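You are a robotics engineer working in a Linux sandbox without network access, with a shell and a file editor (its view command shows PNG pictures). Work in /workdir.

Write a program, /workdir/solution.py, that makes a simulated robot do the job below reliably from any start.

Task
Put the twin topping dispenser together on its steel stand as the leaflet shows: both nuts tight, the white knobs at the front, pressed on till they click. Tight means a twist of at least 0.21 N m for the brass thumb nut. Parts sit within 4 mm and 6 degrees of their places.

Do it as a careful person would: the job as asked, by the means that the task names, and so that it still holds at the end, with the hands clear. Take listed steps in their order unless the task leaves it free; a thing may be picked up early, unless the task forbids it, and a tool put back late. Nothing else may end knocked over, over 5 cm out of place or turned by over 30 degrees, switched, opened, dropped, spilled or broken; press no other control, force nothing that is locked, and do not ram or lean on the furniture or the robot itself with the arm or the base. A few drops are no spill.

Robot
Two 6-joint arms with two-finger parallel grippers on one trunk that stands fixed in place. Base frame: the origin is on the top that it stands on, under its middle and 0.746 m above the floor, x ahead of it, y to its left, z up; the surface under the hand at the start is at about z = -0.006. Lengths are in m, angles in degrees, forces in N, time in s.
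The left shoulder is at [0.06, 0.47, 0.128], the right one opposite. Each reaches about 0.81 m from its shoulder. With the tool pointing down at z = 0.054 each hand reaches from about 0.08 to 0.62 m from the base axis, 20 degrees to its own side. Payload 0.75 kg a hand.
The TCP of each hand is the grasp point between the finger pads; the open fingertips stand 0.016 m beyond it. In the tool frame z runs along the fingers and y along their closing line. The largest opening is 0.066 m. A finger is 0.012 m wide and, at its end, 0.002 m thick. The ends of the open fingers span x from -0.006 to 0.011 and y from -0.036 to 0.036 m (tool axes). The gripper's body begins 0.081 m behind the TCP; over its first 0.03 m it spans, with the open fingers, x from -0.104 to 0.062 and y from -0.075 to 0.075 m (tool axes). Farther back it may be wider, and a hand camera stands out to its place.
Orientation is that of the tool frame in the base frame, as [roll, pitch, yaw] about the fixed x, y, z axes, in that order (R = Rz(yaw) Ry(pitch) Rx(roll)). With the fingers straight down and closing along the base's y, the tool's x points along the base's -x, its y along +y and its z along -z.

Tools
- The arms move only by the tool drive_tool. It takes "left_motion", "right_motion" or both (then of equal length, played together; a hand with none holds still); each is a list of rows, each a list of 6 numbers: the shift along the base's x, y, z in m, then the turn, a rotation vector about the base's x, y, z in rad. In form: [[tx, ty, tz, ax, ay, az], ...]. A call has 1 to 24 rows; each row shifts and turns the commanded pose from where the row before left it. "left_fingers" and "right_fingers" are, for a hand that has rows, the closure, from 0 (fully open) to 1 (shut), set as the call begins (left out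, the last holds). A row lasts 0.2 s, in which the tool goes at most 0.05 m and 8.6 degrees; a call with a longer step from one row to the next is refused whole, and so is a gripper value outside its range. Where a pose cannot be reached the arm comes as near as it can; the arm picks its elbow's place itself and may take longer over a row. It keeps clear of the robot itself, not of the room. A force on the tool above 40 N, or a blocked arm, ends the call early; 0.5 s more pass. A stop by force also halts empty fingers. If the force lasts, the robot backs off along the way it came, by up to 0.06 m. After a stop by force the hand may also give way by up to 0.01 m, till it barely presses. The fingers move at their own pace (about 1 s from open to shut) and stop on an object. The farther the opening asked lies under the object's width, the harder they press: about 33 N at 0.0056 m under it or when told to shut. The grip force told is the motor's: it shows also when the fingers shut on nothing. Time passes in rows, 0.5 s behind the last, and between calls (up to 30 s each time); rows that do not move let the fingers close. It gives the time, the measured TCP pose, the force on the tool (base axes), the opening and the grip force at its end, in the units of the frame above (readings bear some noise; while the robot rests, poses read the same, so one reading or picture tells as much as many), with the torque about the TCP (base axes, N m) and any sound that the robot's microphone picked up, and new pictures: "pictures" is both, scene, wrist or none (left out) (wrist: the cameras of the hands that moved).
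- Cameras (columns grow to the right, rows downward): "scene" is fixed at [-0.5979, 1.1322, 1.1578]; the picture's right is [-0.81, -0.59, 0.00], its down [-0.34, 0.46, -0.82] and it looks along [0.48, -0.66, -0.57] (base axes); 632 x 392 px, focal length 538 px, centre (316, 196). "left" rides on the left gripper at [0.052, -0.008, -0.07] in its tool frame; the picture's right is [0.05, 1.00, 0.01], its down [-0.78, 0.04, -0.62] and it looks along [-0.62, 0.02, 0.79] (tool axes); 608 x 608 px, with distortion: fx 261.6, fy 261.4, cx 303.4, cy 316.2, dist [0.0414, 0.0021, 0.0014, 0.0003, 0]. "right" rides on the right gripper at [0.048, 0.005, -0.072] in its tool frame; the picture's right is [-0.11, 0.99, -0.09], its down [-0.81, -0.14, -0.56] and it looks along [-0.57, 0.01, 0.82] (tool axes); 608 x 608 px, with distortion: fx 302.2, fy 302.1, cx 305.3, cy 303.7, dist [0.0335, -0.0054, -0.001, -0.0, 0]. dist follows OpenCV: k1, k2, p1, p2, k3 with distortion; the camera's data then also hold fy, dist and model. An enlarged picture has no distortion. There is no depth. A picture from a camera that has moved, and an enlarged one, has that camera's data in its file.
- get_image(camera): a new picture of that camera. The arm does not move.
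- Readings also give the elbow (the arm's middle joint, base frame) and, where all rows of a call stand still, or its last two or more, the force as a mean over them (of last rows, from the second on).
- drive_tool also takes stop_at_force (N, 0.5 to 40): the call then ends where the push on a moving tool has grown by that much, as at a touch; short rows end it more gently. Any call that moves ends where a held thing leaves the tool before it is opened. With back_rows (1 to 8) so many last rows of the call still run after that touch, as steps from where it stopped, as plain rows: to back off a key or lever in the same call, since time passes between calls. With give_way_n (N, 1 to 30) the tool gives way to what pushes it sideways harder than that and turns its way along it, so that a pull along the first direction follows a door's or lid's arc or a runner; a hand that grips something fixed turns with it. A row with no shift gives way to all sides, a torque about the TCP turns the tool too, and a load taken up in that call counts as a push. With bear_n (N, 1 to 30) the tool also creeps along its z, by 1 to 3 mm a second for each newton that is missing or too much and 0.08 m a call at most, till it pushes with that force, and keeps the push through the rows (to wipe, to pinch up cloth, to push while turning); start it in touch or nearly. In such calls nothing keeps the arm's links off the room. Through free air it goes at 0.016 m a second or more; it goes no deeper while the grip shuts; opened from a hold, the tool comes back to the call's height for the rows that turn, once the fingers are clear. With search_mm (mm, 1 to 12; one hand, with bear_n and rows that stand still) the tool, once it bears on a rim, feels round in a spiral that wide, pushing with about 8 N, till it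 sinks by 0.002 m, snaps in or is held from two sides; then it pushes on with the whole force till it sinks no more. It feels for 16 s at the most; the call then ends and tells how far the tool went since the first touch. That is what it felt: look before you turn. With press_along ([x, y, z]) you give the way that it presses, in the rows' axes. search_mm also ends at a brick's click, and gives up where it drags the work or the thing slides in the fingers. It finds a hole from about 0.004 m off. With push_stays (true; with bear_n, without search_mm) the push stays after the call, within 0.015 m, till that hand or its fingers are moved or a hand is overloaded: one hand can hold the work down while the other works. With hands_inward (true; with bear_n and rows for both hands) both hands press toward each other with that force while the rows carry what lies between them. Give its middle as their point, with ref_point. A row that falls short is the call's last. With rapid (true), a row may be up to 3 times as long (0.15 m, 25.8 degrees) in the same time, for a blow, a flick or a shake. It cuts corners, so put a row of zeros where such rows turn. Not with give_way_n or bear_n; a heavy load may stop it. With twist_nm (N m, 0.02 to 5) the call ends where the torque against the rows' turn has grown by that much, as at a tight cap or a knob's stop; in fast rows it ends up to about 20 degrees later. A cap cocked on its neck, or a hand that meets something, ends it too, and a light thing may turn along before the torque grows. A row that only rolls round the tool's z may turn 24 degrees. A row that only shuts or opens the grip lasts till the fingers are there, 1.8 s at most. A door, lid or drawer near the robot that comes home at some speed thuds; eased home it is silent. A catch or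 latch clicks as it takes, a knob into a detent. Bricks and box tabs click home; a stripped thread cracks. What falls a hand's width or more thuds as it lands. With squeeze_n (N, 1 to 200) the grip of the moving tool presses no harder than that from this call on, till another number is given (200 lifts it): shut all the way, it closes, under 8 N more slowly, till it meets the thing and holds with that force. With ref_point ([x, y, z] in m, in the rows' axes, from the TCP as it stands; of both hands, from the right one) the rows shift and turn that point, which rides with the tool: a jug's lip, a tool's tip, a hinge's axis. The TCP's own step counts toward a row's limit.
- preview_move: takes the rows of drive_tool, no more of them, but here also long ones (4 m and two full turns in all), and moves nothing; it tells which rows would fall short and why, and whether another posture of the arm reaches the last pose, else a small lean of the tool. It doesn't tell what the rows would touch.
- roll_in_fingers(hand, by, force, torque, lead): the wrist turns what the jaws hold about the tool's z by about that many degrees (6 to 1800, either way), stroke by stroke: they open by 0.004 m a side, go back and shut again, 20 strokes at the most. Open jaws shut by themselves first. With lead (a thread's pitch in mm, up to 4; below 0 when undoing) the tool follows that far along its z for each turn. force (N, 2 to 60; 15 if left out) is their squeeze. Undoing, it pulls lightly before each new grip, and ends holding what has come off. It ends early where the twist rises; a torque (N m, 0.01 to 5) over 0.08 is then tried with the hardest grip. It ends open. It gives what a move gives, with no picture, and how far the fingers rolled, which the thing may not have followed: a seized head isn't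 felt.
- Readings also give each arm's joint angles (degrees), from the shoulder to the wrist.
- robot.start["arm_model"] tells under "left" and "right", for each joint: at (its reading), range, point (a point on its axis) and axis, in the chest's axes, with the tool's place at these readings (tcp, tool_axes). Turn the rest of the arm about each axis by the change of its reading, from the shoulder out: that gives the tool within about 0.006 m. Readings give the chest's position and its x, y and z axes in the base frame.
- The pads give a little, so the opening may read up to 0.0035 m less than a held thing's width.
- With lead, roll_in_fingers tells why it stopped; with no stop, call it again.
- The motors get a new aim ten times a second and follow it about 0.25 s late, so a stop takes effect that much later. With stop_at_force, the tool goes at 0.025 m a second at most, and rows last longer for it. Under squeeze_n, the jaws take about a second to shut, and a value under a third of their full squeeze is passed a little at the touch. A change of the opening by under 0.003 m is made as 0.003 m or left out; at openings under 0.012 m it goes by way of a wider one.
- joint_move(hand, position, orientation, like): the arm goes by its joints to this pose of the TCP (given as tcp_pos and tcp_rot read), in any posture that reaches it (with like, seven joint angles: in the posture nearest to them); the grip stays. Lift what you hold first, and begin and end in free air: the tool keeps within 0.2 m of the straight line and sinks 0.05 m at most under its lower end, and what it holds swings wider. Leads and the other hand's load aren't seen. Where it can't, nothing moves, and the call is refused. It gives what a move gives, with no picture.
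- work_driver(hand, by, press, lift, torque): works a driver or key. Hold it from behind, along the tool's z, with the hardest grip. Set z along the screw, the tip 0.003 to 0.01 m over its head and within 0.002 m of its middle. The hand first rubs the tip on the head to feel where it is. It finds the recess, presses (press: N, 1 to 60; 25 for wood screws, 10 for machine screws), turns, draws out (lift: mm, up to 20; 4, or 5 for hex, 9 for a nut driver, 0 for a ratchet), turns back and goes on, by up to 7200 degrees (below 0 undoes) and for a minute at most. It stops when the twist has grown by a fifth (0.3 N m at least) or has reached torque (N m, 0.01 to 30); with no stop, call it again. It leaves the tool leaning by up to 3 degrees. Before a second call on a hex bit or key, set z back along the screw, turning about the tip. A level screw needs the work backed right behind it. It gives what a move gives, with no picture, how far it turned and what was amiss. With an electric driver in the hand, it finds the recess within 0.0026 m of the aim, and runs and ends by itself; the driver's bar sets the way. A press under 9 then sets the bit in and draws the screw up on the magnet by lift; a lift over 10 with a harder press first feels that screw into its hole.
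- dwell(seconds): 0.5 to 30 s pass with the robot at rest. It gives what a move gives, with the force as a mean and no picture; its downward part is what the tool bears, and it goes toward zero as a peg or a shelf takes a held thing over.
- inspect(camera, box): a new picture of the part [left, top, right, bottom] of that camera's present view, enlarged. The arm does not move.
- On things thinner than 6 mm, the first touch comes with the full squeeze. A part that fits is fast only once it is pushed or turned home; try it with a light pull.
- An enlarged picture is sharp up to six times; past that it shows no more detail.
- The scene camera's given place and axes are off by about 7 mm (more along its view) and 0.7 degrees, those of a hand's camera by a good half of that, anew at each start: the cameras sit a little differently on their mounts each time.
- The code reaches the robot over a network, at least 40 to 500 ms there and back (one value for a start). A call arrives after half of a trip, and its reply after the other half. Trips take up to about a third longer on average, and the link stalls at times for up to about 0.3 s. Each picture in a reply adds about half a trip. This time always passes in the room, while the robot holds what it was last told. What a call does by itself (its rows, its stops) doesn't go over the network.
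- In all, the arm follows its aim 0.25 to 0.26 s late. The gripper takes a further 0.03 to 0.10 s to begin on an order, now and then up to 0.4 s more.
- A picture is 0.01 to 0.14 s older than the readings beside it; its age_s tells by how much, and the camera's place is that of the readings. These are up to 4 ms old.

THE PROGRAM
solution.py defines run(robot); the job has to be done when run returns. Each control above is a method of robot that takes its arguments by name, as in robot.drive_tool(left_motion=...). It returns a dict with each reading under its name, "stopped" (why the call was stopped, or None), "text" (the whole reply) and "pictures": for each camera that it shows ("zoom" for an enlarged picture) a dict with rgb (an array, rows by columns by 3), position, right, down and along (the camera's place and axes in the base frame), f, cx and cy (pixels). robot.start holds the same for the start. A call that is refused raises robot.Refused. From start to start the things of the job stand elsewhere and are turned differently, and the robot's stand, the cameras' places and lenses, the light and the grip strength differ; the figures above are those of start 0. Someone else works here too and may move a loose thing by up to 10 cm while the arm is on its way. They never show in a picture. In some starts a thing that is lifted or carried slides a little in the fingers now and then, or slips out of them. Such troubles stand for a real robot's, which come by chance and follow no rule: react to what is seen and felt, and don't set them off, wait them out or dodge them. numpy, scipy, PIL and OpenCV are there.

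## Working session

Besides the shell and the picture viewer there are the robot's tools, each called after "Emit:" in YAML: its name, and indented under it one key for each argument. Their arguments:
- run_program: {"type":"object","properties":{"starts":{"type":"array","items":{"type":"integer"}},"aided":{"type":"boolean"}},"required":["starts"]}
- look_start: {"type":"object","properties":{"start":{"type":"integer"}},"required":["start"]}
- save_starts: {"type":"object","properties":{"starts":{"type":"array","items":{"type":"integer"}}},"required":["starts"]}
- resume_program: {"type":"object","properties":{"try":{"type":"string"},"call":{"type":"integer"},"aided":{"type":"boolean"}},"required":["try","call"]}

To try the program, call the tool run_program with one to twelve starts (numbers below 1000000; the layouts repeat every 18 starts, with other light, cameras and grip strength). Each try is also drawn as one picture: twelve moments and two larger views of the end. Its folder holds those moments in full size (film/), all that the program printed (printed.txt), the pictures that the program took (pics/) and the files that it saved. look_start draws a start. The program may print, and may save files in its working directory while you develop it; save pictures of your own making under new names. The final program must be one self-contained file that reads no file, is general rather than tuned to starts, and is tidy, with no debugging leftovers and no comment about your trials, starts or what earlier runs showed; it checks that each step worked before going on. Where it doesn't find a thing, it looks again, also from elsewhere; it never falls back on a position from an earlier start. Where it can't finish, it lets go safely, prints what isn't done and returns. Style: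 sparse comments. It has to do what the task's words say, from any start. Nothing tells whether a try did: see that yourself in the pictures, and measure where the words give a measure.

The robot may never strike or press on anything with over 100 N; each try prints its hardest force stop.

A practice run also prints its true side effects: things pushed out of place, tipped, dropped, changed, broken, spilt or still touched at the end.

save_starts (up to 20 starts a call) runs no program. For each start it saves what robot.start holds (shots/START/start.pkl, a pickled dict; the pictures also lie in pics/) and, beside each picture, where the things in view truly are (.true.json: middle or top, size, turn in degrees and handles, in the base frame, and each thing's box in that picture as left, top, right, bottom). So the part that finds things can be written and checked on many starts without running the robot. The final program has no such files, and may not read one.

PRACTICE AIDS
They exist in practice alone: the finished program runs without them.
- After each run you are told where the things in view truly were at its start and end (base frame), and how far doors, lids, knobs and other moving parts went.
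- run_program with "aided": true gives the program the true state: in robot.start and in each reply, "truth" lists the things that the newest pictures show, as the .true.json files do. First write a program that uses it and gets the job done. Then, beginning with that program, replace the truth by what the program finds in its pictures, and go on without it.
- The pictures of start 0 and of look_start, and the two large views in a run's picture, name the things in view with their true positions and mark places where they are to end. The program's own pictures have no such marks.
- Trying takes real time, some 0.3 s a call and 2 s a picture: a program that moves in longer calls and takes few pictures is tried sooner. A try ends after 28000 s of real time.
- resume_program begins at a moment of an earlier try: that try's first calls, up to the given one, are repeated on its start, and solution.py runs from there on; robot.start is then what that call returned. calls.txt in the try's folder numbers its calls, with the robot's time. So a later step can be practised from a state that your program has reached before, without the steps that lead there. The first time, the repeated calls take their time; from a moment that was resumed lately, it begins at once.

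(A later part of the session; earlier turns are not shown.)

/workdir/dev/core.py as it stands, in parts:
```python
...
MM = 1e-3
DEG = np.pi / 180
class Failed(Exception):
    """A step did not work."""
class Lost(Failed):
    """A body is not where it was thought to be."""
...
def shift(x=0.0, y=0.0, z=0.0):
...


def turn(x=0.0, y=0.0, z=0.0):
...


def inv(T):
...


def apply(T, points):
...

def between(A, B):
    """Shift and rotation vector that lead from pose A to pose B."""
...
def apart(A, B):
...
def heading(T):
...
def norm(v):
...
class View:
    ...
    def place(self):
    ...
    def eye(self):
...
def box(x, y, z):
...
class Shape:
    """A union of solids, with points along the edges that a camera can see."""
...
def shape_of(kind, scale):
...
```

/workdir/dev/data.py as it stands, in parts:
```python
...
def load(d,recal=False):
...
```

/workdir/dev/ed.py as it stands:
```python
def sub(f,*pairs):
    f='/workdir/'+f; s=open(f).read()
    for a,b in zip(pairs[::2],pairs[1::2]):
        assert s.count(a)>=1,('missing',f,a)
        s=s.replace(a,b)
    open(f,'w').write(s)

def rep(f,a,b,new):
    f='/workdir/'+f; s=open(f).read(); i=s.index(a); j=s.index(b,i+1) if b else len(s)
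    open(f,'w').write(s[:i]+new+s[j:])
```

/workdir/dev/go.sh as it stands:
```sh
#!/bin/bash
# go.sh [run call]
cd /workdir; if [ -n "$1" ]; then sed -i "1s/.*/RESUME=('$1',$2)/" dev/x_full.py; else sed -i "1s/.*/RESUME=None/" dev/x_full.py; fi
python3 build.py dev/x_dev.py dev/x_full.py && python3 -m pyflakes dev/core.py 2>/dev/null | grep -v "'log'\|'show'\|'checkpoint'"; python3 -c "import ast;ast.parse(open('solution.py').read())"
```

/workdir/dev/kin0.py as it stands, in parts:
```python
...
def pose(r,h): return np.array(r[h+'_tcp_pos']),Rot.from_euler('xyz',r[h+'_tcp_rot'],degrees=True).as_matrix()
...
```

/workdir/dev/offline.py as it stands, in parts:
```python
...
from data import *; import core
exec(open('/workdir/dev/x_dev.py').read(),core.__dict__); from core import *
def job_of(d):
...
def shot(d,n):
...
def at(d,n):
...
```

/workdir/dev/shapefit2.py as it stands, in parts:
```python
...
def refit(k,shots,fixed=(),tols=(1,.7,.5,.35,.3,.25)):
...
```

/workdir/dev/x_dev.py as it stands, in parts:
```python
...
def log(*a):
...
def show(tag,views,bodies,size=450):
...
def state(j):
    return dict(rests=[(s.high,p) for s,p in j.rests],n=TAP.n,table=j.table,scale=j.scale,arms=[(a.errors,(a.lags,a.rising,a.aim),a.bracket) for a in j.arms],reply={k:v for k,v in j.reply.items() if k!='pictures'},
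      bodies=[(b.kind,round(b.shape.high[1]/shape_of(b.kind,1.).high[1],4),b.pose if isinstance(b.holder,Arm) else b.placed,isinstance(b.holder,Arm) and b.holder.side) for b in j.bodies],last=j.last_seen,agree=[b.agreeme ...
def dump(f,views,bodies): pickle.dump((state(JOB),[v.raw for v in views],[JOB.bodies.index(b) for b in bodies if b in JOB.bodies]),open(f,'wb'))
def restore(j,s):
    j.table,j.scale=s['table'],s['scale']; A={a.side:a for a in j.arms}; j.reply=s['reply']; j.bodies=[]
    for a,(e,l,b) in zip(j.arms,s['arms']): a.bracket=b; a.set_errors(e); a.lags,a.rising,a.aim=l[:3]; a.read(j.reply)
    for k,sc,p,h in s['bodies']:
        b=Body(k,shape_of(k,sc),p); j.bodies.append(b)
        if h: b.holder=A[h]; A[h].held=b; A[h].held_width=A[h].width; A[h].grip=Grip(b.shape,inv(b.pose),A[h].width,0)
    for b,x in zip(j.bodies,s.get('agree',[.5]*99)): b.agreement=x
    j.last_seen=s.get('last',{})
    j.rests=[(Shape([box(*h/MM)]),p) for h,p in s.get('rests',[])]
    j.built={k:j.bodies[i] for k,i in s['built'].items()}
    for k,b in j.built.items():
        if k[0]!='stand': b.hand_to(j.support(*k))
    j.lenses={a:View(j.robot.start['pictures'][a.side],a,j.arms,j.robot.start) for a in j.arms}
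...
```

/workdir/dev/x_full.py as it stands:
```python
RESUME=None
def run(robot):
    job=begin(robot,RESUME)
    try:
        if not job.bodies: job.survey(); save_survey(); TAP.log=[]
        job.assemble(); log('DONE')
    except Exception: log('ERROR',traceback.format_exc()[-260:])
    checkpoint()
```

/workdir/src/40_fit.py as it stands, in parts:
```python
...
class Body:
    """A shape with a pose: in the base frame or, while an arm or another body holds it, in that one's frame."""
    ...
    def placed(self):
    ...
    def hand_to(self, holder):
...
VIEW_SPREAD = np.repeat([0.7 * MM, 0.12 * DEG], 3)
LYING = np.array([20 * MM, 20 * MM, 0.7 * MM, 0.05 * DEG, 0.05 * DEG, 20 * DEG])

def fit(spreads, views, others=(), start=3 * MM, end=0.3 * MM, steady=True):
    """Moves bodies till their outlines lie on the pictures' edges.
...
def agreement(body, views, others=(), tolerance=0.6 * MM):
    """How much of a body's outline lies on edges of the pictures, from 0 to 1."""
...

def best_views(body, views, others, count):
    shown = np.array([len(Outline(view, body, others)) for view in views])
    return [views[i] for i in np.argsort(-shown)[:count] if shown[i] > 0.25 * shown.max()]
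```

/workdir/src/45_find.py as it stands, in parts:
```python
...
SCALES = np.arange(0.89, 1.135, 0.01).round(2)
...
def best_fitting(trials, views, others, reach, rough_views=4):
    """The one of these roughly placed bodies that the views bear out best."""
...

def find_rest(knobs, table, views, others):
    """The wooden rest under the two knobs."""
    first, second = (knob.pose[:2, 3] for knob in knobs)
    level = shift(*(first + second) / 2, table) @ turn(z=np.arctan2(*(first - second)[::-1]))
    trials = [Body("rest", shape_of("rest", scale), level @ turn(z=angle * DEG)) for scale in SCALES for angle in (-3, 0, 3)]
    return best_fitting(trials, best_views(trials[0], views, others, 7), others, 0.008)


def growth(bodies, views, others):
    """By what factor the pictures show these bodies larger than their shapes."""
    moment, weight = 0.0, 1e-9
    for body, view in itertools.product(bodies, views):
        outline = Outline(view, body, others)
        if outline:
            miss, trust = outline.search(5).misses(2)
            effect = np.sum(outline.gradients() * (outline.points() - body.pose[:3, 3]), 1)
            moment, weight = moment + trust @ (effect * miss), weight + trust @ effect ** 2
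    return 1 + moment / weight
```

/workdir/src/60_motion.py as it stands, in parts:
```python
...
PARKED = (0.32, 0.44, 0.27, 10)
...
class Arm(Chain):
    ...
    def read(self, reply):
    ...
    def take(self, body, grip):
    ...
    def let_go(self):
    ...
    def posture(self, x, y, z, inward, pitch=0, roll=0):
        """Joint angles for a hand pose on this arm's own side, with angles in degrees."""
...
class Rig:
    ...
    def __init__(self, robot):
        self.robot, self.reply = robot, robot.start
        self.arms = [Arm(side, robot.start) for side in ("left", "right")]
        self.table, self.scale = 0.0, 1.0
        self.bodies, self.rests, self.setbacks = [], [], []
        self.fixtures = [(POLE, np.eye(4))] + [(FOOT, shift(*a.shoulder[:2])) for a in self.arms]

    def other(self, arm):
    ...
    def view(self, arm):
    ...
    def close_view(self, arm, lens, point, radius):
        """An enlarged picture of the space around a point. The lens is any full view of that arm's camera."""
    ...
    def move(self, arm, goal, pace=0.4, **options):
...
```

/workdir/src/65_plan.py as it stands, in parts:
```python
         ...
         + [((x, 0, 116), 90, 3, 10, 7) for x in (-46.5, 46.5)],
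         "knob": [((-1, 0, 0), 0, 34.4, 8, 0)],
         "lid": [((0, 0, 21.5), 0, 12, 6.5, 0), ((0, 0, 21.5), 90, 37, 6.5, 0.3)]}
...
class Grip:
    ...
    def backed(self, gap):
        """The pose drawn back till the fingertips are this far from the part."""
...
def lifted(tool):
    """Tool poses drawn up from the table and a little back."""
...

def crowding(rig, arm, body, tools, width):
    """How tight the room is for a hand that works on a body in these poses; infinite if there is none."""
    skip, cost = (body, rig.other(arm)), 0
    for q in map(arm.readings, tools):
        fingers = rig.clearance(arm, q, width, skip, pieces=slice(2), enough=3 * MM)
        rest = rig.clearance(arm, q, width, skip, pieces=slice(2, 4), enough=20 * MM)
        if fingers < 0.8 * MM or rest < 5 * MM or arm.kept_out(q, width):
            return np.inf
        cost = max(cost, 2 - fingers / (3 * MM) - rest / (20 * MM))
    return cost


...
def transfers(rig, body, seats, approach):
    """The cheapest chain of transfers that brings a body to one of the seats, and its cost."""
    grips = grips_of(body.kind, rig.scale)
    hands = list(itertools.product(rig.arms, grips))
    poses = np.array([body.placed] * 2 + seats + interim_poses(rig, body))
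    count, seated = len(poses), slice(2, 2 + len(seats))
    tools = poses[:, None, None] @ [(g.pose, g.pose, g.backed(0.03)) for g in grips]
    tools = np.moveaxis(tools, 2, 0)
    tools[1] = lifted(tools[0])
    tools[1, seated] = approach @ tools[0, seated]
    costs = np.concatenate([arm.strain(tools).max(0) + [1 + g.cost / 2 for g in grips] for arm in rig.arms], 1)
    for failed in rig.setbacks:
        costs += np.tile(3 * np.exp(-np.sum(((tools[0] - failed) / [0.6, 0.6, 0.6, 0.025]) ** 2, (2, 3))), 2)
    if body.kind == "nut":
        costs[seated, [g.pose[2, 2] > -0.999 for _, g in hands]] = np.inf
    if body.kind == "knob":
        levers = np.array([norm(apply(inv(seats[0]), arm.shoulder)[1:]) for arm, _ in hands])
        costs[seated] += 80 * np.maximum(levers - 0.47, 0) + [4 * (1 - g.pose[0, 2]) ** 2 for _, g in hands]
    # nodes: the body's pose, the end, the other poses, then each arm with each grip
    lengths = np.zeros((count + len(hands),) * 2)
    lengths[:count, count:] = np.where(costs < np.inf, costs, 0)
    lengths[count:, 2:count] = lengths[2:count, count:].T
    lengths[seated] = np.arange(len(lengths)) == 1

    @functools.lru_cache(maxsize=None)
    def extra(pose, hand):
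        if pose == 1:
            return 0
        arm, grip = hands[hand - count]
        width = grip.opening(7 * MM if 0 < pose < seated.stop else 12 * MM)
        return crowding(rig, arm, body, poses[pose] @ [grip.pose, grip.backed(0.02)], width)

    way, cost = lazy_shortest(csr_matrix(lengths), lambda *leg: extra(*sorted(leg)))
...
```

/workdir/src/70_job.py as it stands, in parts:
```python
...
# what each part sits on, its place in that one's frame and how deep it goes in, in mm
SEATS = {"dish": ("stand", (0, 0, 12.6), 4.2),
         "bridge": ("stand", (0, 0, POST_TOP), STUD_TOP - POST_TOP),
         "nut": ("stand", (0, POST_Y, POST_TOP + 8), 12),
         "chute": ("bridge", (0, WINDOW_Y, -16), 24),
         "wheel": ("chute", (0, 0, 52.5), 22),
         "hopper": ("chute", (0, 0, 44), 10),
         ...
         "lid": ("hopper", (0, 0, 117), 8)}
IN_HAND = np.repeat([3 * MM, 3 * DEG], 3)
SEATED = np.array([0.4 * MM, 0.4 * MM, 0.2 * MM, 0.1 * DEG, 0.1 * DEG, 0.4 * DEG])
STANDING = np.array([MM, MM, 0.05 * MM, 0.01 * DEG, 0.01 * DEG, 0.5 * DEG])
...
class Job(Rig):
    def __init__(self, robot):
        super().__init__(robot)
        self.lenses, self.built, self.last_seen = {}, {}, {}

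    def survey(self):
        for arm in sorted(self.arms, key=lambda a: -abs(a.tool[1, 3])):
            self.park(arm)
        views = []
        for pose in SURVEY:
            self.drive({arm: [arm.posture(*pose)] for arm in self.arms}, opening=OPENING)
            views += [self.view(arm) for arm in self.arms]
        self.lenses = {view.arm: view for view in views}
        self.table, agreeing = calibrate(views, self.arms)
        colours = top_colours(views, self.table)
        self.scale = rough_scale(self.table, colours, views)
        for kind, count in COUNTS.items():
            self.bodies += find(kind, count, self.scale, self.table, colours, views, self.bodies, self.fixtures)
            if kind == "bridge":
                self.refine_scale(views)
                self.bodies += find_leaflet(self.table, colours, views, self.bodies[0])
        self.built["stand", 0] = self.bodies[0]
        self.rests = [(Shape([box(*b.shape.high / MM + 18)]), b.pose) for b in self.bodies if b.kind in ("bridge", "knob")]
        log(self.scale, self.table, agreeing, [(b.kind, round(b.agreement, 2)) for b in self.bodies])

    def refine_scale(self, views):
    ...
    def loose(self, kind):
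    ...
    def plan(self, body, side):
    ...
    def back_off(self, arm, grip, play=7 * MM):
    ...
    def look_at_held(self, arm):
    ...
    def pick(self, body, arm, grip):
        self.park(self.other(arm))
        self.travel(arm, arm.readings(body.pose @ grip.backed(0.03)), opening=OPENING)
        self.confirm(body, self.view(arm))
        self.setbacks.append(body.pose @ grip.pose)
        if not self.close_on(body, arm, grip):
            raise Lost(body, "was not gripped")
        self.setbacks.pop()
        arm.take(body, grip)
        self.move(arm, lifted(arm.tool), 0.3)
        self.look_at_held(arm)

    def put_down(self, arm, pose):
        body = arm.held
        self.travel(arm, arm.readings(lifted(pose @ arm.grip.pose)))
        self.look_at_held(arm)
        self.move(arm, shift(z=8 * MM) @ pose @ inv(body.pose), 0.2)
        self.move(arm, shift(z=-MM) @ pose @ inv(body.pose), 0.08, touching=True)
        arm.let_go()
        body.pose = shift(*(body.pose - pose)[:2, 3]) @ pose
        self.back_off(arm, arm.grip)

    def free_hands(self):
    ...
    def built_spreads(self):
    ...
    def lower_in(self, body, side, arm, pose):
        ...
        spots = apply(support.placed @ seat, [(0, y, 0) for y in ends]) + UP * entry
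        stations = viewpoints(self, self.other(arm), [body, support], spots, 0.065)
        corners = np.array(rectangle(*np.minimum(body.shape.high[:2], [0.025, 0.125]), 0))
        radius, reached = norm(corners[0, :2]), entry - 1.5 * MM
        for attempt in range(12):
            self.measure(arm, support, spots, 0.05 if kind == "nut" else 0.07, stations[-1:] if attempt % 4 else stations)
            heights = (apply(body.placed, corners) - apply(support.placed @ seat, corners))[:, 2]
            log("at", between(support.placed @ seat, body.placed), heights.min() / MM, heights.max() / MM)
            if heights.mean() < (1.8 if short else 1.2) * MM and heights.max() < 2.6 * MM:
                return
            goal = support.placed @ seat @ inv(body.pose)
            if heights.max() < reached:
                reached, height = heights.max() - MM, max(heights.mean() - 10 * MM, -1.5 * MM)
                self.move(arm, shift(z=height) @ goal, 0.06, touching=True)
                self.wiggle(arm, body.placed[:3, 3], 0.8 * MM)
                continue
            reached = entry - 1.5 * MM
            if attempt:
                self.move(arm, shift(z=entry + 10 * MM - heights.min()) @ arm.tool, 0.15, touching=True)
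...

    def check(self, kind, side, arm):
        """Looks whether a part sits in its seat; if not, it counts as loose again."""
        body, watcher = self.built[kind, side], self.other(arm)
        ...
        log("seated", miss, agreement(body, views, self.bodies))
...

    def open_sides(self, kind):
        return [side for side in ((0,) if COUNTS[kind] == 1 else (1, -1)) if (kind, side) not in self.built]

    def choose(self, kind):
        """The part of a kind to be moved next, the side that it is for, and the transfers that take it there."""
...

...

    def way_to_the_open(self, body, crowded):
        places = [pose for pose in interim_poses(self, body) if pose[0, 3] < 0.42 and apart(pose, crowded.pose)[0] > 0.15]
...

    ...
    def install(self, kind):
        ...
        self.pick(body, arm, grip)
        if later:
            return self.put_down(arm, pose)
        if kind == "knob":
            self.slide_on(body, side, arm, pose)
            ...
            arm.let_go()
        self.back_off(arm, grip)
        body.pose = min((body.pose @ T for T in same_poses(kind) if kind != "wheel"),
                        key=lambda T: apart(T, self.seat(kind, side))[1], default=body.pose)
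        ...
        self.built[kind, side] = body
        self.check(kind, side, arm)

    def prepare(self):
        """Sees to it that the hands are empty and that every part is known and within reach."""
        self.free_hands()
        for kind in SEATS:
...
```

```bash
cd /workdir && cat > /tmp/e.py <<'E'
exec(open('/workdir/dev/ed.py').read())
sub('src/60_motion.py','''        self.bodies, self.rests, self.setbacks = [], [], []
''','''        self.bodies, self.rests, self.setbacks, self.knob_rest = [], [], [], None
''')
sub('src/65_plan.py','"knob": [((-1, 0, 0), 0, 34.4, 8, 0)]','"knob": [((-1, 0, 0), 0, 34.4, 8, 0), ((0, 0, 0), 90, 26, 9, 2)]',
'''def crowding(''','''def levered(rig, body):
    """The pose into which a knob is levered out of its rest, if it is wedged lengthwise between the rails."""
    if body.kind == "knob" and rig.knob_rest:
        along, across, _ = apply(inv(body.pose), rig.knob_rest.pose[:3, 3])
        if 0.025 < abs(along) < 0.048 and abs(across) < 0.015:
            pivot = shift(np.sign(along) * body.shape.high[0], 0, body.shape.low[2])
            return shift(z=-2 * MM) @ body.pose @ pivot @ turn(y=np.sign(along) * 30 * DEG) @ inv(pivot)


def crowding(''',
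'''    tools[1, seated] = approach @ tools[0, seated]
''','''    tools[1, seated] = approach @ tools[0, seated]
    freed = levered(rig, body)
    if freed is not None:
        tools[1, 0] = freed @ [g.pose for g in grips]
''','''[4 * (1 - g.pose[0, 2]) ** 2 for _, g in hands]
''','''[4 * (1 - g.pose[0, 2]) ** 2 for _, g in hands]
        by_ends = np.array([abs(g.pose[0, 1]) > 0.5 for _, g in hands])
        costs[seated, by_ends] = costs[0, ~by_ends & (freed is not None)] = np.inf
''','''        return crowding(rig, arm, body, poses[pose] @ [grip.pose, grip.backed(0.02)], width)
''','''        passed = [*poses[pose] @ [grip.pose, grip.backed(0.02)]] + ([] if pose or freed is None else [freed @ grip.pose])
        return crowding(rig, arm, body, passed, width)
''')
sub('src/40_fit.py','def best_views(','''def refit(body, guesses, views, others, good=0.52):
    """Fits a body from one guess of its pose after the other, till it fits well. Tells how well the best one does."""
    results = []
    for body.pose in guesses:
        fit({body: ADRIFT}, views, others, 3.5 * MM, 0.5 * MM)
        results.append((agreement(body, views, others, 0.8 * MM), body.pose))
        if results[-1][0] > good:
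            break
    score, body.pose = max(results, key=lambda result: result[0])
    log("refit", [round(r[0], 2) for r in results]) if len(results) > 1 else None
    return score


def best_views(''','LYING = np','ADRIFT = np.repeat([3 * MM, 3 * DEG], 3)\nLYING = np')
sub('src/70_job.py','IN_HAND = np.repeat([3 * MM, 3 * DEG], 3)\n','''# how a part may have slid and turned between the fingers
SLIDES = [shift(x * MM, 0, z * MM) @ turn(y=angle * DEG) for angle in (0, -14, 14, -30, 30)
          for x, z in ((0, 0), (0, 7), (-7, 3), (7, 3))]
UNSEEN = 0.33
''','IN_HAND','ADRIFT',
'''        self.rests = [(Shape([box(*b.shape.high / MM + 18)]), b.pose) for b in self.bodies if b.kind in ("bridge", "knob")]
''','''        self.rests = [(Shape([box(*b.shape.high / MM + 18)]), b.pose) for b in self.bodies if b.kind in ("bridge", "knob")]
        self.knob_rest = find_rest(self.loose("knob"), self.table, views, self.bodies)
''','''        self.move(arm, lifted(arm.tool), 0.3)
        self.look_at_held(arm)
''','''        if freed is not None:
            self.lever_out(arm, freed)
        else:
            self.move(arm, shift(z=0.035) @ arm.tool if body.placed[2, 3] > 0.07 else lifted(arm.tool), 0.3)
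        self.look_at_held(arm)

    def lever_out(self, arm, freed):
        """Levers a knob out from between the rails, and makes sure that its rest stays behind."""
        start, rest = arm.tool, self.knob_rest
        self.move(arm, freed @ inv(arm.held.pose), 0.2, touching=True)
        self.move(arm, shift(z=0.03) @ arm.tool, 0.15)
        self.move(arm, shift(z=0.045) @ start, 0.3)
        views = [self.view(arm)]
        left, taken = (best_fitting([Body("rest", rest.shape, T @ rest.pose @ turn(z=angle * DEG)) for angle in range(-9, 10, 3)],
                                    views, self.bodies, 0.012) for T in (np.eye(4), arm.tool @ inv(start)))
        log("rest", left.agreement, taken.agreement, between(rest.pose, left.pose))
        show("rest", views, [left, taken])
        if taken.agreement > max(left.agreement, UNSEEN):
            self.move(arm, start, 0.1, touching=True)
            arm.let_go()
            self.back_off(arm, arm.grip)
            raise Failed("a knob sticks in its rest")
        for knob in self.loose("knob"):
            if not knob.holder and apart(knob.pose, rest.pose)[0] < 0.055 and left.agreement > UNSEEN:
                knob.pose = left.pose @ inv(rest.pose) @ knob.pose
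        rest.pose = left.pose if left.agreement > UNSEEN else rest.pose
''','''        self.setbacks.pop()
        arm.take(body, grip)
''','''        self.setbacks.pop()
        freed = levered(self, body)
        arm.take(body, grip)
''','''        fit({body: ADRIFT}, views, self.bodies, 4 * MM, MM)
''','''        if refit(body, [slid @ body.pose for slid in SLIDES], views, self.bodies) < UNSEEN:
            show("unseen", views, [body, support])
            raise Failed(f"a {body.kind} has shifted in the fingers")
''','''            if heights.mean() < (1.8 if short else 1.2) * MM and heights.max() < 2.6 * MM:
                return
''','''            home = heights.mean() < (1.8 if short else 1.2) * MM and heights.max() < 2.6 * MM
            if home or reached < heights.max() < min(0.58 * entry, 6 * MM):
                return
''','''        if later:
            return self.put_down(arm, pose)
        if kind == "knob":''','''        self.setbacks.append(pose @ grip.pose)
        if later:
            self.put_down(arm, pose)
        else:
            self.put_in(body, side, arm, pose)
        self.setbacks.pop()

    def put_in(self, body, side, arm, pose):
        kind = body.kind
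        if kind == "knob":''','''        self.back_off(arm, grip)
        body.pose = min''','''        self.back_off(arm, arm.grip)
        body.pose = min''','''        self.check(kind, side, arm)

    def prepare''','''        self.check(kind, side, arm)
        if kind == "knob":
            self.check("hopper", side, arm)

    def prepare''')
rep('src/70_job.py','    def check(','    def open_sides','''    def level_built(self):
        """What is built lies flat once no hand bears on it."""
        for body in self.built.values():
            if body.holder and body.kind != "knob":
                roll = np.arctan2(body.pose[2, 1], body.pose[2, 2]) * (body.kind == "wheel")
                body.pose = shift(*body.pose[:3, 3]) @ turn(z=heading(body.pose)) @ turn(x=roll)

    def check(self, kind, side, arm):
        """Looks whether a part sits in its seat. If not, it counts as loose again, unless it is fastened."""
        body, watcher = self.built[kind, side], self.other(arm)
        views = [self.close_view(watcher, self.lenses[watcher], body.placed[:3, 3], max(0.07, body.shape.radius)), self.view(arm)]
        released = body.pose
        self.level_built()
        seat = inv(body.holder.placed) @ self.seat(kind, side)
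        rolls = range(0, 60, 12) if kind == "wheel" else [0]
        seen = refit(body, [seat @ turn(x=roll * DEG) for roll in rolls] + [released], views, self.bodies, 0.6)
        fit({**self.built_spreads(), body: ADRIFT}, views, self.bodies, 1.5 * MM, 0.25 * MM, steady=False)
        miss, axis = between(seat, body.pose), body.pose[:3, 0]
        askew = np.arccos(axis[0]) if kind == "wheel" else norm(miss[3:])
        log("seated", miss, seen, agreement(body, views, self.bodies))
        show("seated", views, [body, body.holder])
        if kind in FASTENED:
            if seen > UNSEEN and norm(miss[:3]) > 5 * MM:
                self.faults.append(f"a {kind} is fast but {norm(miss[:3]) / MM:.0f} mm off its place")
            body.pose = seat
        elif seen < UNSEEN or norm(miss[:3]) > 3.5 * MM or miss[2] > 2 * MM or askew > 4.5 * DEG:
            self.built.pop((kind, side)).hand_to(None)
            raise Lost(body, "is not in its seat") if seen < UNSEEN else Failed(f"a {kind} does not sit right")
        self.level_built()

''')
rep('src/70_job.py','    def choose(','    def way_to_the_open','''    def imagined(self, body, side):
        """The job as it will stand with this part in its seat."""
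        ahead, seated = copy.copy(self), Body(body.kind, body.shape, self.seat(body.kind, side))
        ahead.built = {**self.built, (body.kind, side): seated}
        ahead.bodies = [seated if b is body else b for b in self.bodies]
        return ahead

    def choose(self, kind):
        """The part of a kind to be moved next, the side that it is for, and the transfers that take it there."""
        options = []
        for body, side in itertools.product(self.loose(kind), self.open_sides(kind)):
            chain, cost = self.plan(body, side)
            ahead = self.imagined(body, side)
            twin = sum(ahead.plan(*pair)[1] for pair in zip(ahead.loose(kind), ahead.open_sides(kind)) if chain)
            farther_first = -apart(chain[-1].pose, shift(*chain[-1].arm.shoulder))[0] if chain else 0
            options.append((cost + min(twin, 1000) + 3 * farther_first, body, side, chain))
        return min(options, key=lambda option: option[0])[1:]

    def stranded(self):
        """The first loose part that no hand could bring to its seat when its turn comes."""
        ahead = self
        for kind in SEATS:
            while ahead.open_sides(kind):
                body, side, chain = ahead.choose(kind)
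                if not chain:
                    return body
                ahead = ahead.imagined(body, side)

''')
sub('src/70_job.py','self.lenses, self.built, self.last_seen = {}, {}, {}','self.lenses, self.built, self.last_seen, self.faults = {}, {}, {}, []','UNSEEN = 0.33\n','UNSEEN = 0.33\nFASTENED = ("nut", "knob")\n')
rep('src/45_find.py','def find_rest(','def growth','''def find_rest(knobs, table, views, others):
    """The wooden rest on which the knobs lie, across it or lengthwise."""
    trials = [Body("rest", shape_of("rest", scale), shift(*knob.pose[:2, 3], table)
                   @ turn(z=heading(knob.pose) + (quarter + angle) * DEG) @ shift(0.036 * scale))
              for knob in knobs[:1] for quarter in range(0, 360, 90) for angle in range(-12, 13, 4) for scale in SCALES[3:-5:2]]
    if trials:
        return best_fitting(trials, best_views(knobs[0], views, others, 7), others, 0.01)


''')
sub('dev/x_dev.py',"last=j.last_seen,","last=j.last_seen,kr=j.knob_rest and (round(j.knob_rest.shape.high[0]/.06,3),j.knob_rest.pose),","    j.last_seen=s.get('last',{})\n","    j.last_seen=s.get('last',{}); j.knob_rest=s.get('kr') and Body('rest',shape_of('rest',s['kr'][0]),s['kr'][1])\n")
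sub('dev/x_full.py',"log('DONE')","log('DONE',job.faults)")
E
python3 /tmp/e.py; dev/go.sh; cat > /tmp/a.py <<'E'
import sys; sys.path.insert(0,'/workdir/dev')
from offline import *
for d in sys.argv[1:]:
    j=at(d,35); rig,V=load(d); V=V[:22]; t=time.time()
    b=j.knob_rest=find_rest(j.loose('knob'),rig.table,V,j.bodies)
    print(d,b.pose[:3,3].round(3).tolist(),round(heading(b.pose)/DEG),round(b.shape.high[0]*2,3),round(b.agreement,2),round(time.time()-t),[levered(j,k) is not None for k in j.loose('knob')])
    for a in j.arms: a.q=a.posture(*PARKED)
    out=[];t=time.time()
    for kind in SEATS:
        while j.open_sides(kind) and j.loose(kind):
            b,side,T=j.choose(kind); out.append(f'{kind}{side}:'+'+'.join(f'{x.arm.side[0]}{np.arccos(-x.grip.pose[2,2])/DEG:.0f}w{x.grip.width/MM:.0f}' for x in T)); j=j.imagined(b,side)
    print(round(time.time()-t),*out)
E
python3 /tmp/a.py 033_start{0,4,7} & python3 /tmp/a.py 033_start8 031_start{3,6}; wait
```

```text
033_start0 [0.119, 0.258, -0.006] 61 0.127 0.54 1 [False, False]
6 dish0:r0w3 bridge0:r10w60 nut1:l0w32 nut-1:r30w32+r0w32 chute1:l40w49 chute-1:r0w49 wheel1:l10w26 wheel-1:r10w26 hopper1:l50w60 hopper-1:l0w60+r40w60 knob1:l40w37 knob-1:l30w37+r40w37 lid1:l40w40 lid-1:r30w13
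033_start4 [0.173, 0.29, -0.005] 58 0.118 0.52 1 [True, True]
5 dish0:r40w57+l0w57 bridge0:l10w57 nut-1:r0w30 nut1:l0w30 chute-1:r30w47 chute1:l10w47 wheel-1:r10w25 wheel1:l10w25 hopper-1:r70w57 hopper1:l20w57 knob-1:l30w26+l50w35 knob1:l20w26+l40w35 lid-1:r50w37 lid1:l40w12
033_start7 [0.2, 0.324, -0.006] 73 0.115 0.54 1 [False, False]
5 dish0:r0w56 bridge0:r10w56 nut1:l0w30 nut-1:r0w30 chute1:r30w56 chute-1:r20w56 wheel1:l10w24 wheel-1:r20w24 hopper1:l30w3 hopper-1:r20w56 knob1:l50w34 knob-1:l20w34+r40w34 lid1:l40w37 lid-1:r30w12
033_start8 [0.145, 0.172, -0.001] 98 0.113 0.55 1 [False, False]
4 dish0:r10w55 bridge0:r10w55 nut1:l0w30 nut-1:r0w30 chute1:l40w45 chute-1:r10w45 wheel1:l0w24 wheel-1:r0w24 hopper1:r40w55 hopper-1:r30w55 knob1:l40w34 knob-1:l20w34+r40w34 lid1:l40w36
031_start3 [0.19, 0.293, -0.002] 78 0.122 0.57 2 [False, False]
4 dish0:r10w60 bridge0:l20w60 nut-1:r0w32 nut1:l0w32 chute-1:r30w50 chute1:l20w60 wheel-1:r0w26 wheel1:l10w26 hopper-1:r40w60 hopper1:l30w60 knob-1:l50w37 knob1:l50w37 lid-1:r50w13 lid1:l40w13
031_start6 [0.233, 0.415, -0.009] -112 0.118 0.55 1 [True, False]
11 dish0:r10w53 bridge0:l10w53 nut-1:r0w29 nut1:l0w29 chute-1:l30w44 chute1:l0w44 wheel-1:r10w23 wheel1:l10w23 hopper-1:r40w53 hopper1:l30w53 knob-1:l30w25+r40w33 knob1:l40w33 lid-1:r40w11 lid1:l20w35
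```

```bash
cd /workdir && cat > dev/t_check.py <<'E'
import sys; sys.path.insert(0,'/workdir/dev')
from offline import *
core.show=lambda *a:None
for d in sys.argv[1:]:
  for f in sorted(glob.glob(f'/workdir/runs/{d}/v*_seated.pkl')):
    n=int(os.path.basename(f)[1:].split('_')[0]); j,V,B=shot(d,n)
    (kind,side),=[k for k,b in j.built.items() if b is B[0]]
    j.close_view=lambda *a:V[0]; j.view=lambda a:V[1]
    for k in [kind]+['hopper']*(kind=='knob'):
        L=[]; core.log=lambda *a:L.append(a); t=time.time(); e=''
        for v in V: v.place()
        try: j.check(k,side,V[1].arm)
        except Failed as x: e=x
        m=L[-1]
        if e or k!=kind or m[2]<.6 or norm(m[1][:3])>2*MM or norm(m[1][4:])>2*DEG: print(d[-6:],n,k,*map(fmt,m[1:]),e,j.faults or '',round(time.time()-t,1))
E
python3 dev/t_check.py 033_start{0,4,7} > /tmp/o1 & python3 dev/t_check.py 033_start{1,5,8}; wait; cat /tmp/o1
```

```text
start1 411 wheel [-2.2 0.4 -0.5 | -11.0 0.9 -0.2] 0.652 0.598   0.6
start1 630 hopper [-0.4 -0.7 -0.3 | -0.1 0.0 0.1] 0.643 0.695   1.5
start1 708 hopper [-1.2 -0.4 -0.4 | 0.0 0.1 0.3] 0.684 0.704   1.2
start1 827 lid [-1.3 2.7 -0.4 | 0.2 0.2 -2.6] 0.771 0.731   0.6
start5 634 knob [-2.6 0.1 0.1 | 0.0 0.1 -0.8] 0.731 0.707   1.2
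start5 634 hopper [-0.2 -0.3 -0.3 | -0.0 -0.1 -0.3] 0.67 0.662   1.4
start5 695 knob [-1.2 -0.3 1.0 | -0.9 -0.1 1.3] 0.594 0.575   1.0
start5 695 hopper [-0.2 -0.0 -0.1 | -0.0 -0.1 -0.4] 0.683 0.697   1.2
start8 159 dish [1.3 0.9 -2.0 | -0.2 -0.7 -0.2] 0.688 0.632   0.5
start0 71 dish [-1.0 1.1 -1.3 | -0.1 -0.1 0.1] 0.711 0.688   0.7
start0 654 knob [0.4 4.7 0.9 | 0.0 -3.1 -4.7] 0.582 0.535   1.4
start0 654 hopper [0.3 -0.1 0.0 | -0.2 0.0 -0.0] 0.679 0.678   1.2
start7 559 hopper [0.1 -0.2 -0.1 | 0.0 0.0 -0.5] 0.68 0.692   0.9
start7 627 knob [-2.1 0.0 -0.0 | 0.0 -0.3 -0.3] 0.67 0.692   1.3
start7 627 hopper [-0.6 0.0 -0.5 | -0.0 -0.1 0.6] 0.745 0.736   1.5
```

```bash
cd /workdir && cat > /tmp/e.py <<'E'
exec(open('/workdir/dev/ed.py').read())
rep('src/70_job.py','    def level_built','    def check(','''    def level_built(self):
        """What is built lies flat, and within the play of its seats, once no hand bears on it."""
        for (kind, side), body in self.built.items():
            if body.holder and kind != "knob":
                seat, play = inv(body.holder.placed) @ self.seat(kind, side), np.array([1 + (kind == "wheel"), 1, 1]) * MM
                roll = np.arctan2(body.pose[2, 1], body.pose[2, 2]) * (kind == "wheel")
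                body.pose = (seat @ shift(*np.clip((body.pose - seat)[:3, 3], -play, play))
                             @ turn(z=np.clip(heading(body.pose), -DEG, DEG)) @ turn(x=roll))

''')
sub('src/70_job.py','(0, 0, 12.6), 4.2)','(0, 0, 12.1), 4.5)')
E
python3 /tmp/e.py; dev/go.sh; python3 dev/t_check.py 033_start{0,4,7} > /tmp/o1 & python3 dev/t_check.py 033_start{1,5,8} | grep -v hopper; wait; grep -v hopper /tmp/o1
```

```text
start1 411 wheel [-2.2 0.4 -0.5 | -11.0 0.8 -0.2] 0.654 0.597   1.0
start5 634 knob [-2.6 0.1 0.1 | 0.0 0.1 -0.8] 0.731 0.707   1.7
start5 695 knob [-1.2 -0.3 1.0 | -0.8 -0.1 1.3] 0.594 0.574   0.7
start8 159 dish [1.3 0.9 -1.5 | -0.2 -0.7 -0.2] 0.687 0.634   0.6
start0 654 knob [0.3 4.0 0.3 | 0.0 -3.6 -4.0] 0.582 0.535   1.1
start7 627 knob [-2.0 0.1 -0.1 | 0.0 -0.3 -0.4] 0.669 0.691   1.3
```

Emit:
run_program:
  starts: [4,8,9,10,11,12]

```text
start 4: the program ran to its end; ended at 1871 s after 822 calls; force stops 0; side effects: none; picture: runs/037_start4/film.png
truly, at the start (base frame, m): spill dish middle [0.11, -0.31, 0.007], turned -41.0 degrees; dispenser bridge middle [0.267, 0.078, 0.014], turned 94.0 degrees; topping chute middle [0.496, 0.39, 0.024], turned -133.0 degrees; paddle wheel middle [0.41, 0.451, 0.017], turned -93.0 degrees; topping hopper middle [0.515, 0.515, 0.06], turned 93.0 degrees; hopper lid middle [0.291, 0.543, 0.011], turned 9.0 degrees; topping chute middle [0.291, -0.347, 0.024], turned 23.0 degrees; paddle wheel middle [0.338, -0.254, 0.017], turned -87.0 degrees; topping hopper middle [0.491, -0.214, 0.06], turned -44.0 degrees; hopper lid middle [0.476, -0.351, 0.011], turned -67.0 degrees; brass thumb nut middle [0.267, 0.306, 0.005], turned -77.0 degrees; paddle knob middle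 [0.191, 0.313, 0.019], turned -33.0 degrees; brass thumb nut middle [0.246, -0.107, 0.005], turned 99.0 degrees; paddle knob middle [0.152, 0.254, 0.019], turned -33.0 degrees; dispenser stand middle [0.385, 0.073, 0.06], turned -90.0 degrees; bridge rest middle [0.267, 0.078, 0.003], turned -86.0 degrees
truly, at the end (base frame, m): spill dish middle [0.385, 0.072, 0.02], turned -89.0 degrees; dispenser bridge middle [0.384, 0.072, 0.107], turned 91.0 degrees; topping chute middle [0.384, 0.123, 0.114], turned 92.0 degrees; topping hopper middle [0.384, 0.123, 0.195], turned 92.0 degrees; hopper lid middle [0.385, 0.122, 0.264], turned 92.0 degrees; topping chute middle [0.385, 0.021, 0.114], turned -90.0 degrees; topping hopper middle [0.385, 0.021, 0.195], turned -91.0 degrees; hopper lid middle [0.385, 0.021, 0.264], turned -91.0 degrees; brass thumb nut middle [0.384, 0.2, 0.119], turned -98.0 degrees; paddle knob middle [0.339, 0.12, 0.14], turned -86.0 degrees; brass thumb nut middle [0.386, -0.053, 0.119], turned 83.0 degrees; paddle knob middle [0.341, 0.023, 0.14], turned -91.0 degrees; knob rest middle [0.174, 0.282, 0.001], turned -121.0 degrees; wooden n letter middle [0.288, -0.777, 0.035], turned -90.0 degrees; wooden r letter middle [0.37, -0.776, 0.035], turned 90.0 degrees; leaflet middle [0.674, -0.283, 0.127], turned -89.0 degrees
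66 FAILED a dish slipped out of the fingers
657 FAILED a knob has been moved
822 DONE []

start 8: the program ran to its end; ended at 1914 s after 869 calls; force stops 1, the hardest at 40 N; side effects: none; picture: runs/037_start8/film.png
truly, at the start (base frame, m): spill dish middle [0.374, -0.499, 0.009], turned -89.0 degrees; dispenser bridge middle [0.293, -0.072, 0.015], turned 99.0 degrees; topping chute middle [0.24, 0.351, 0.026], turned 84.0 degrees; paddle wheel middle [0.308, 0.256, 0.019], turned -53.0 degrees; topping hopper middle [0.573, -0.034, 0.061], turned 140.0 degrees; hopper lid middle [0.531, 0.117, 0.013], turned 72.0 degrees; topping chute middle [0.369, -0.259, 0.026], turned -167.0 degrees; paddle wheel middle [0.324, -0.367, 0.019], turned -72.0 degrees; topping hopper middle [0.5, -0.333, 0.061], turned -105.0 degrees; hopper lid middle [0.548, -0.51, 0.013], turned 173.0 degrees; paddle knob middle [0.138, 0.207, 0.021], turned 103.0 degrees; brass thumb nut middle [0.227, -0.296, 0.007], turned -28.0 degrees; paddle knob middle [0.147, 0.14, 0.021], turned 98.0 degrees; bridge rest middle [0.285, -0.09, 0.005], turned -84.0 degrees; knob rest middle [0.143, 0.174, 0.004], turned -82.0 degrees
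truly, at the end (base frame, m): spill dish middle [0.39, -0.047, 0.022], turned 94.0 degrees; dispenser bridge middle [0.39, -0.05, 0.107], turned 94.0 degrees; topping chute middle [0.387, -0.001, 0.114], turned -87.0 degrees; topping hopper middle [0.387, -0.001, 0.192], turned 93.0 degrees; hopper lid middle [0.386, -0.001, 0.259], turned 94.0 degrees; topping chute middle [0.393, -0.099, 0.114], turned -87.0 degrees; topping hopper middle [0.393, -0.1, 0.192], turned -87.0 degrees; hopper lid middle [0.393, -0.1, 0.259], turned 93.0 degrees; paddle knob middle [0.342, -0.005, 0.138], turned -85.0 degrees; brass thumb nut middle [0.399, -0.171, 0.118], turned 139.0 degrees; paddle knob middle [0.35, -0.101, 0.138], turned -87.0 degrees; leaflet middle [0.688, -0.371, 0.132], turned -84.0 degrees; knob rest middle [0.143, 0.174, 0.004], turned -82.0 degrees; bridge rest middle [0.285, -0.09, 0.005], turned -84.0 degrees
784 FAILED a lid has been moved
869 DONE []

start 9: the program ran to its end; ended at 1741 s after 792 calls; force stops 0; side effects: none; picture: runs/037_start9/film.png
truly, at the start (base frame, m): spill dish middle [0.067, -0.322, 0.002], turned -166.0 degrees; dispenser bridge middle [0.152, 0.007, 0.009], turned 64.0 degrees; topping chute middle [0.058, 0.287, 0.02], turned 172.0 degrees; paddle wheel middle [0.215, 0.188, 0.013], turned -99.0 degrees; topping hopper middle [0.426, 0.39, 0.056], turned -91.0 degrees; hopper lid middle [0.42, 0.261, 0.006], turned 82.0 degrees; topping chute middle [0.324, -0.339, 0.02], turned 15.0 degrees; paddle wheel middle [0.212, -0.362, 0.013], turned -96.0 degrees; topping hopper middle [0.482, -0.083, 0.056], turned -69.0 degrees; hopper lid middle [0.315, -0.464, 0.006], turned 17.0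 degrees; brass thumb nut middle [0.312, 0.143, 0.0], turned -72.0 degrees; paddle knob middle [0.142, 0.253, 0.014], turned 88.0 degrees; brass thumb nut middle [0.19, -0.205, 0.0], turned -118.0 degrees; paddle knob middle [0.14, 0.185, 0.014], turned 88.0 degrees; leaflet middle [0.548, -0.4, 0.122], turned -96.0 degrees
truly, at the end (base frame, m): spill dish middle [0.304, -0.046, 0.016], turned -95.0 degrees; dispenser bridge middle [0.305, -0.048, 0.103], turned 85.0 degrees; topping chute middle [0.309, 0.003, 0.11], turned 85.0 degrees; topping hopper middle [0.309, 0.004, 0.19], turned -95.0 degrees; hopper lid middle [0.309, 0.004, 0.26], turned 85.0 degrees; topping chute middle [0.301, -0.098, 0.11], turned 85.0 degrees; topping hopper middle [0.301, -0.098, 0.19], turned -95.0 degrees; hopper lid middle [0.302, -0.099, 0.26], turned -95.0 degrees; brass thumb nut middle [0.315, 0.079, 0.115], turned 45.0 degrees; paddle knob middle [0.265, 0.007, 0.135], turned -96.0 degrees; brass thumb nut middle [0.293, -0.174, 0.115], turned 15.0 degrees; paddle knob middle [0.257, -0.092, 0.135], turned -97.0 degrees; leaflet middle [0.548, -0.4, 0.122], turned -96.0 degrees; knob rest middle [0.141, 0.22, -0.003], turned -92.0 degrees
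792 DONE []

start 10: the program ran to its end; ended at 1548 s after 719 calls; force stops 0; side effects: topping knob1 is still touched; picture: runs/037_start10/film.png
truly, at the start (base frame, m): spill dish middle [0.079, -0.241, 0.008], turned -5.0 degrees; dispenser bridge middle [0.205, 0.013, 0.014], turned 76.0 degrees; topping chute middle [0.293, 0.465, 0.025], turned 56.0 degrees; paddle wheel middle [0.486, 0.223, 0.018], turned -91.0 degrees; topping hopper middle [0.58, 0.001, 0.061], turned -116.0 degrees; hopper lid middle [0.524, 0.317, 0.012], turned -178.0 degrees; topping chute middle [0.248, -0.348, 0.025], turned 112.0 degrees; paddle wheel middle [0.351, -0.352, 0.018], turned -127.0 degrees; topping hopper middle [0.455, -0.279, 0.061], turned -108.0 degrees; hopper lid middle [0.481, -0.39, 0.012], turned 67.0 degrees; brass thumb nut middle [0.304, 0.215, 0.006], turned -114.0 degrees; paddle knob middle [0.177, 0.327, 0.02], turned -79.0 degrees; brass thumb nut middle [0.225, -0.211, 0.006], turned 161.0 degrees; paddle knob middle [0.195, 0.256, 0.02], turned 104.0 degrees; leaflet middle [0.652, -0.341, 0.124], turned -91.0 degrees; knob rest middle [0.186, 0.292, 0.003], turned -76.0 degrees
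truly, at the end (base frame, m): spill dish middle [0.376, -0.003, 0.021], turned 89.0 degrees; dispenser bridge middle [0.376, -0.005, 0.108], turned 89.0 degrees; topping chute middle [0.376, 0.046, 0.115], turned -91.0 degrees; paddle wheel middle [0.365, 0.046, 0.141], turned -92.0 degrees; topping hopper middle [0.376, 0.046, 0.196], turned -91.0 degrees; hopper lid middle [0.524, 0.317, 0.012], turned -178.0 degrees; topping chute middle [0.374, -0.055, 0.115], turned 89.0 degrees; paddle wheel middle [0.362, -0.055, 0.141], turned -91.0 degrees; topping hopper middle [0.374, -0.055, 0.196], turned -91.0 degrees; hopper lid middle [0.481, -0.39, 0.012], turned 67.0 degrees; brass thumb nut middle [0.379, 0.123, 0.12], turned -80.0 degrees; paddle knob middle [0.177, 0.327, 0.02], turned -79.0 degrees; brass thumb nut middle [0.373, -0.131, 0.12], turned 142.0 degrees; paddle knob middle [0.298, 0.048, 0.143], turned -94.0 degrees; dispenser stand middle [0.376, -0.004, 0.061], turned -91.0 degrees; bridge rest middle [0.215, -0.009, 0.004], turned -95.0 degrees
717 FAILED a knob does not click
719 FAILED there is no room to put a knob down
719 FAILED there is no room to put a knob down
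719 FAILED there is no room to put a knob down
719 FAILED there is no room to put a knob down
719 FAILED there is no room to put a knob down
719 FAILED there is no room to put a knob down
719 FAILED there is no room to put a knob down
719 ERROR  call last):
  File "solution.py", line 2110, in run
    job.assemble(); log('DONE',job.faults)
    ~~~~~~~~~~~~^^
  File "solution.py", line 2016, in assemble
    raise Failed(f"too many tries with a {kinds[0]}")
<run_path>.Failed: too many tries with a knob

start 11: the program ran to its end; ended at 1277 s after 617 calls; force stops 0; side effects: topping knob1 is still touched; picture: runs/037_start11/film.png
truly, at the start (base frame, m): spill dish middle [0.274, -0.265, 0.008], turned -94.0 degrees; dispenser bridge middle [0.219, 0.097, 0.013], turned 90.0 degrees; topping chute middle [0.137, 0.32, 0.026], turned 34.0 degrees; paddle wheel middle [0.333, 0.459, 0.019], turned -110.0 degrees; topping hopper middle [0.546, 0.266, 0.064], turned 64.0 degrees; hopper lid middle [0.493, 0.434, 0.012], turned 33.0 degrees; topping chute middle [0.161, -0.307, 0.026], turned 2.0 degrees; paddle wheel middle [0.366, -0.268, 0.019], turned -84.0 degrees; topping hopper middle [0.566, 0.104, 0.064], turned -31.0 degrees; hopper lid middle [0.476, -0.165, 0.012], turned -142.0 degrees; brass thumb nut middle [0.35, 0.307, 0.006], turned 178.0 degrees; paddle knob middle [0.23, 0.403, 0.02], turned 90.0 degrees; brass thumb nut middle [0.227, -0.143, 0.006], turned 138.0 degrees; paddle knob middle [0.23, 0.335, 0.02], turned 90.0 degrees; dispenser stand middle [0.365, 0.088, 0.064], turned -81.0 degrees; bridge rest middle [0.212, 0.097, 0.003], turned -88.0 degrees
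truly, at the end (base frame, m): spill dish middle [0.366, 0.089, 0.022], turned -81.0 degrees; dispenser bridge middle [0.364, 0.088, 0.113], turned 99.0 degrees; topping chute middle [0.355, 0.141, 0.121], turned 99.0 degrees; paddle wheel middle [0.343, 0.14, 0.148], turned -81.0 degrees; topping hopper middle [0.355, 0.141, 0.206], turned 99.0 degrees; hopper lid middle [0.493, 0.434, 0.012], turned 33.0 degrees; topping chute middle [0.372, 0.036, 0.121], turned -83.0 degrees; paddle wheel middle [0.36, 0.035, 0.148], turned -85.0 degrees; topping hopper middle [0.372, 0.036, 0.206], turned -83.0 degrees; brass thumb nut middle [0.345, 0.219, 0.126], turned 74.0 degrees; paddle knob middle [0.23, 0.403, 0.021], turned 90.0 degrees; brass thumb nut middle [0.385, -0.044, 0.126], turned 136.0 degrees; paddle knob middle [0.29, 0.028, 0.149], turned -80.0 degrees; dispenser stand middle [0.365, 0.088, 0.064], turned -81.0 degrees; bridge rest middle [0.212, 0.097, 0.003], turned -88.0 degrees; knob rest middle [0.23, 0.369, 0.002], turned -90.0 degrees
615 FAILED a knob does not click
617 FAILED there is no room to put a knob down
617 FAILED there is no room to put a knob down
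617 FAILED there is no room to put a knob down
617 FAILED there is no room to put a knob down
617 FAILED there is no room to put a knob down
617 FAILED there is no room to put a knob down
617 FAILED there is no room to put a knob down
617 FAILED there is no room to put a knob down
617 ERROR  call last):
  File "solution.py", line 2110, in run
    job.assemble(); log('DONE',job.faults)
    ~~~~~~~~~~~~^^
  File "solution.py", line 2016, in assemble
    raise Failed(f"too many tries with a {kinds[0]}")
<run_path>.Failed: too many tries with a knob

start 12: the program ran to its end; ended at 2130 s after 812 calls; force stops 0; side effects: topping nut0 was turned back after it was tightened; picture: runs/037_start12/film.png
truly, at the start (base frame, m): spill dish middle [0.254, -0.467, 0.008], turned -11.0 degrees; dispenser bridge middle [0.229, 0.038, 0.014], turned -91.0 degrees; topping chute middle [0.521, 0.173, 0.024], turned -36.0 degrees; paddle wheel middle [0.487, 0.305, 0.018], turned -65.0 degrees; topping hopper middle [0.409, 0.455, 0.058], turned 23.0 degrees; hopper lid middle [0.591, 0.297, 0.012], turned -19.0 degrees; topping chute middle [0.405, 0.172, 0.024], turned -87.0 degrees; paddle wheel middle [0.438, -0.388, 0.018], turned -97.0 degrees; topping hopper middle [0.408, -0.242, 0.058], turned -3.0 degrees; hopper lid middle [0.228, -0.279, 0.012], turned 128.0 degrees; brass thumb nut middle [0.336, 0.273, 0.006], turned 115.0 degrees; paddle knob middle [0.266, 0.394, 0.02], turned 60.0 degrees; brass thumb nut middle [0.334, -0.249, 0.006], turned -82.0 degrees; paddle knob middle [0.228, 0.327, 0.02], turned -32.0 degrees; dispenser stand middle [0.376, -0.027, 0.058], turned -96.0 degrees; bridge rest middle [0.239, 0.055, 0.005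], turned -115.0 degrees
truly, at the end (base frame, m): spill dish middle [0.373, -0.024, 0.021], turned 86.0 degrees; dispenser bridge middle [0.372, -0.025, 0.101], turned -94.0 degrees; topping chute middle [0.521, 0.173, 0.024], turned -36.0 degrees; paddle wheel middle [0.487, 0.305, 0.018], turned -65.0 degrees; topping hopper middle [0.409, 0.455, 0.058], turned 23.0 degrees; hopper lid middle [0.591, 0.297, 0.012], turned -19.0 degrees; topping chute middle [0.405, 0.172, 0.024], turned -87.0 degrees; paddle wheel middle [0.438, -0.388, 0.018], turned -97.0 degrees; topping hopper middle [0.408, -0.242, 0.058], turned -3.0 degrees; hopper lid middle [0.228, -0.279, 0.012], turned 128.0 degrees; brass thumb nut middle [0.379, 0.093, 0.12], turned 65.0 degrees; paddle knob middle [0.266, 0.394, 0.02], turned 60.0 degrees; brass thumb nut middle [0.334, -0.249, 0.006], turned -82.0 degrees; paddle knob middle [0.228, 0.327, 0.02], turned -32.0 degrees; dispenser stand middle [0.372, -0.024, 0.058], turned -93.0 degrees; knob rest middle [0.247, 0.36, 0.003], turned -120.0 degrees
161 FAILED a nut fell off its stud
245 FAILED a nut is nowhere to be seen
326 FAILED a nut is nowhere to be seen
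407 FAILED a nut is nowhere to be seen
488 FAILED a nut is nowhere to be seen
569 FAILED a nut is nowhere to be seen
650 FAILED a nut is nowhere to be seen
731 FAILED a nut is nowhere to be seen
812 FAILED a nut is nowhere to be seen
812 ERROR t call last):
  File "solution.py", line 2110, in run
    job.assemble(); log('DONE',job.faults)
    ~~~~~~~~~~~~^^
  File "solution.py", line 2016, in assemble
    raise Failed(f"too many tries with a {kinds[0]}")
<run_path>.Failed: too many tries with a nut
```

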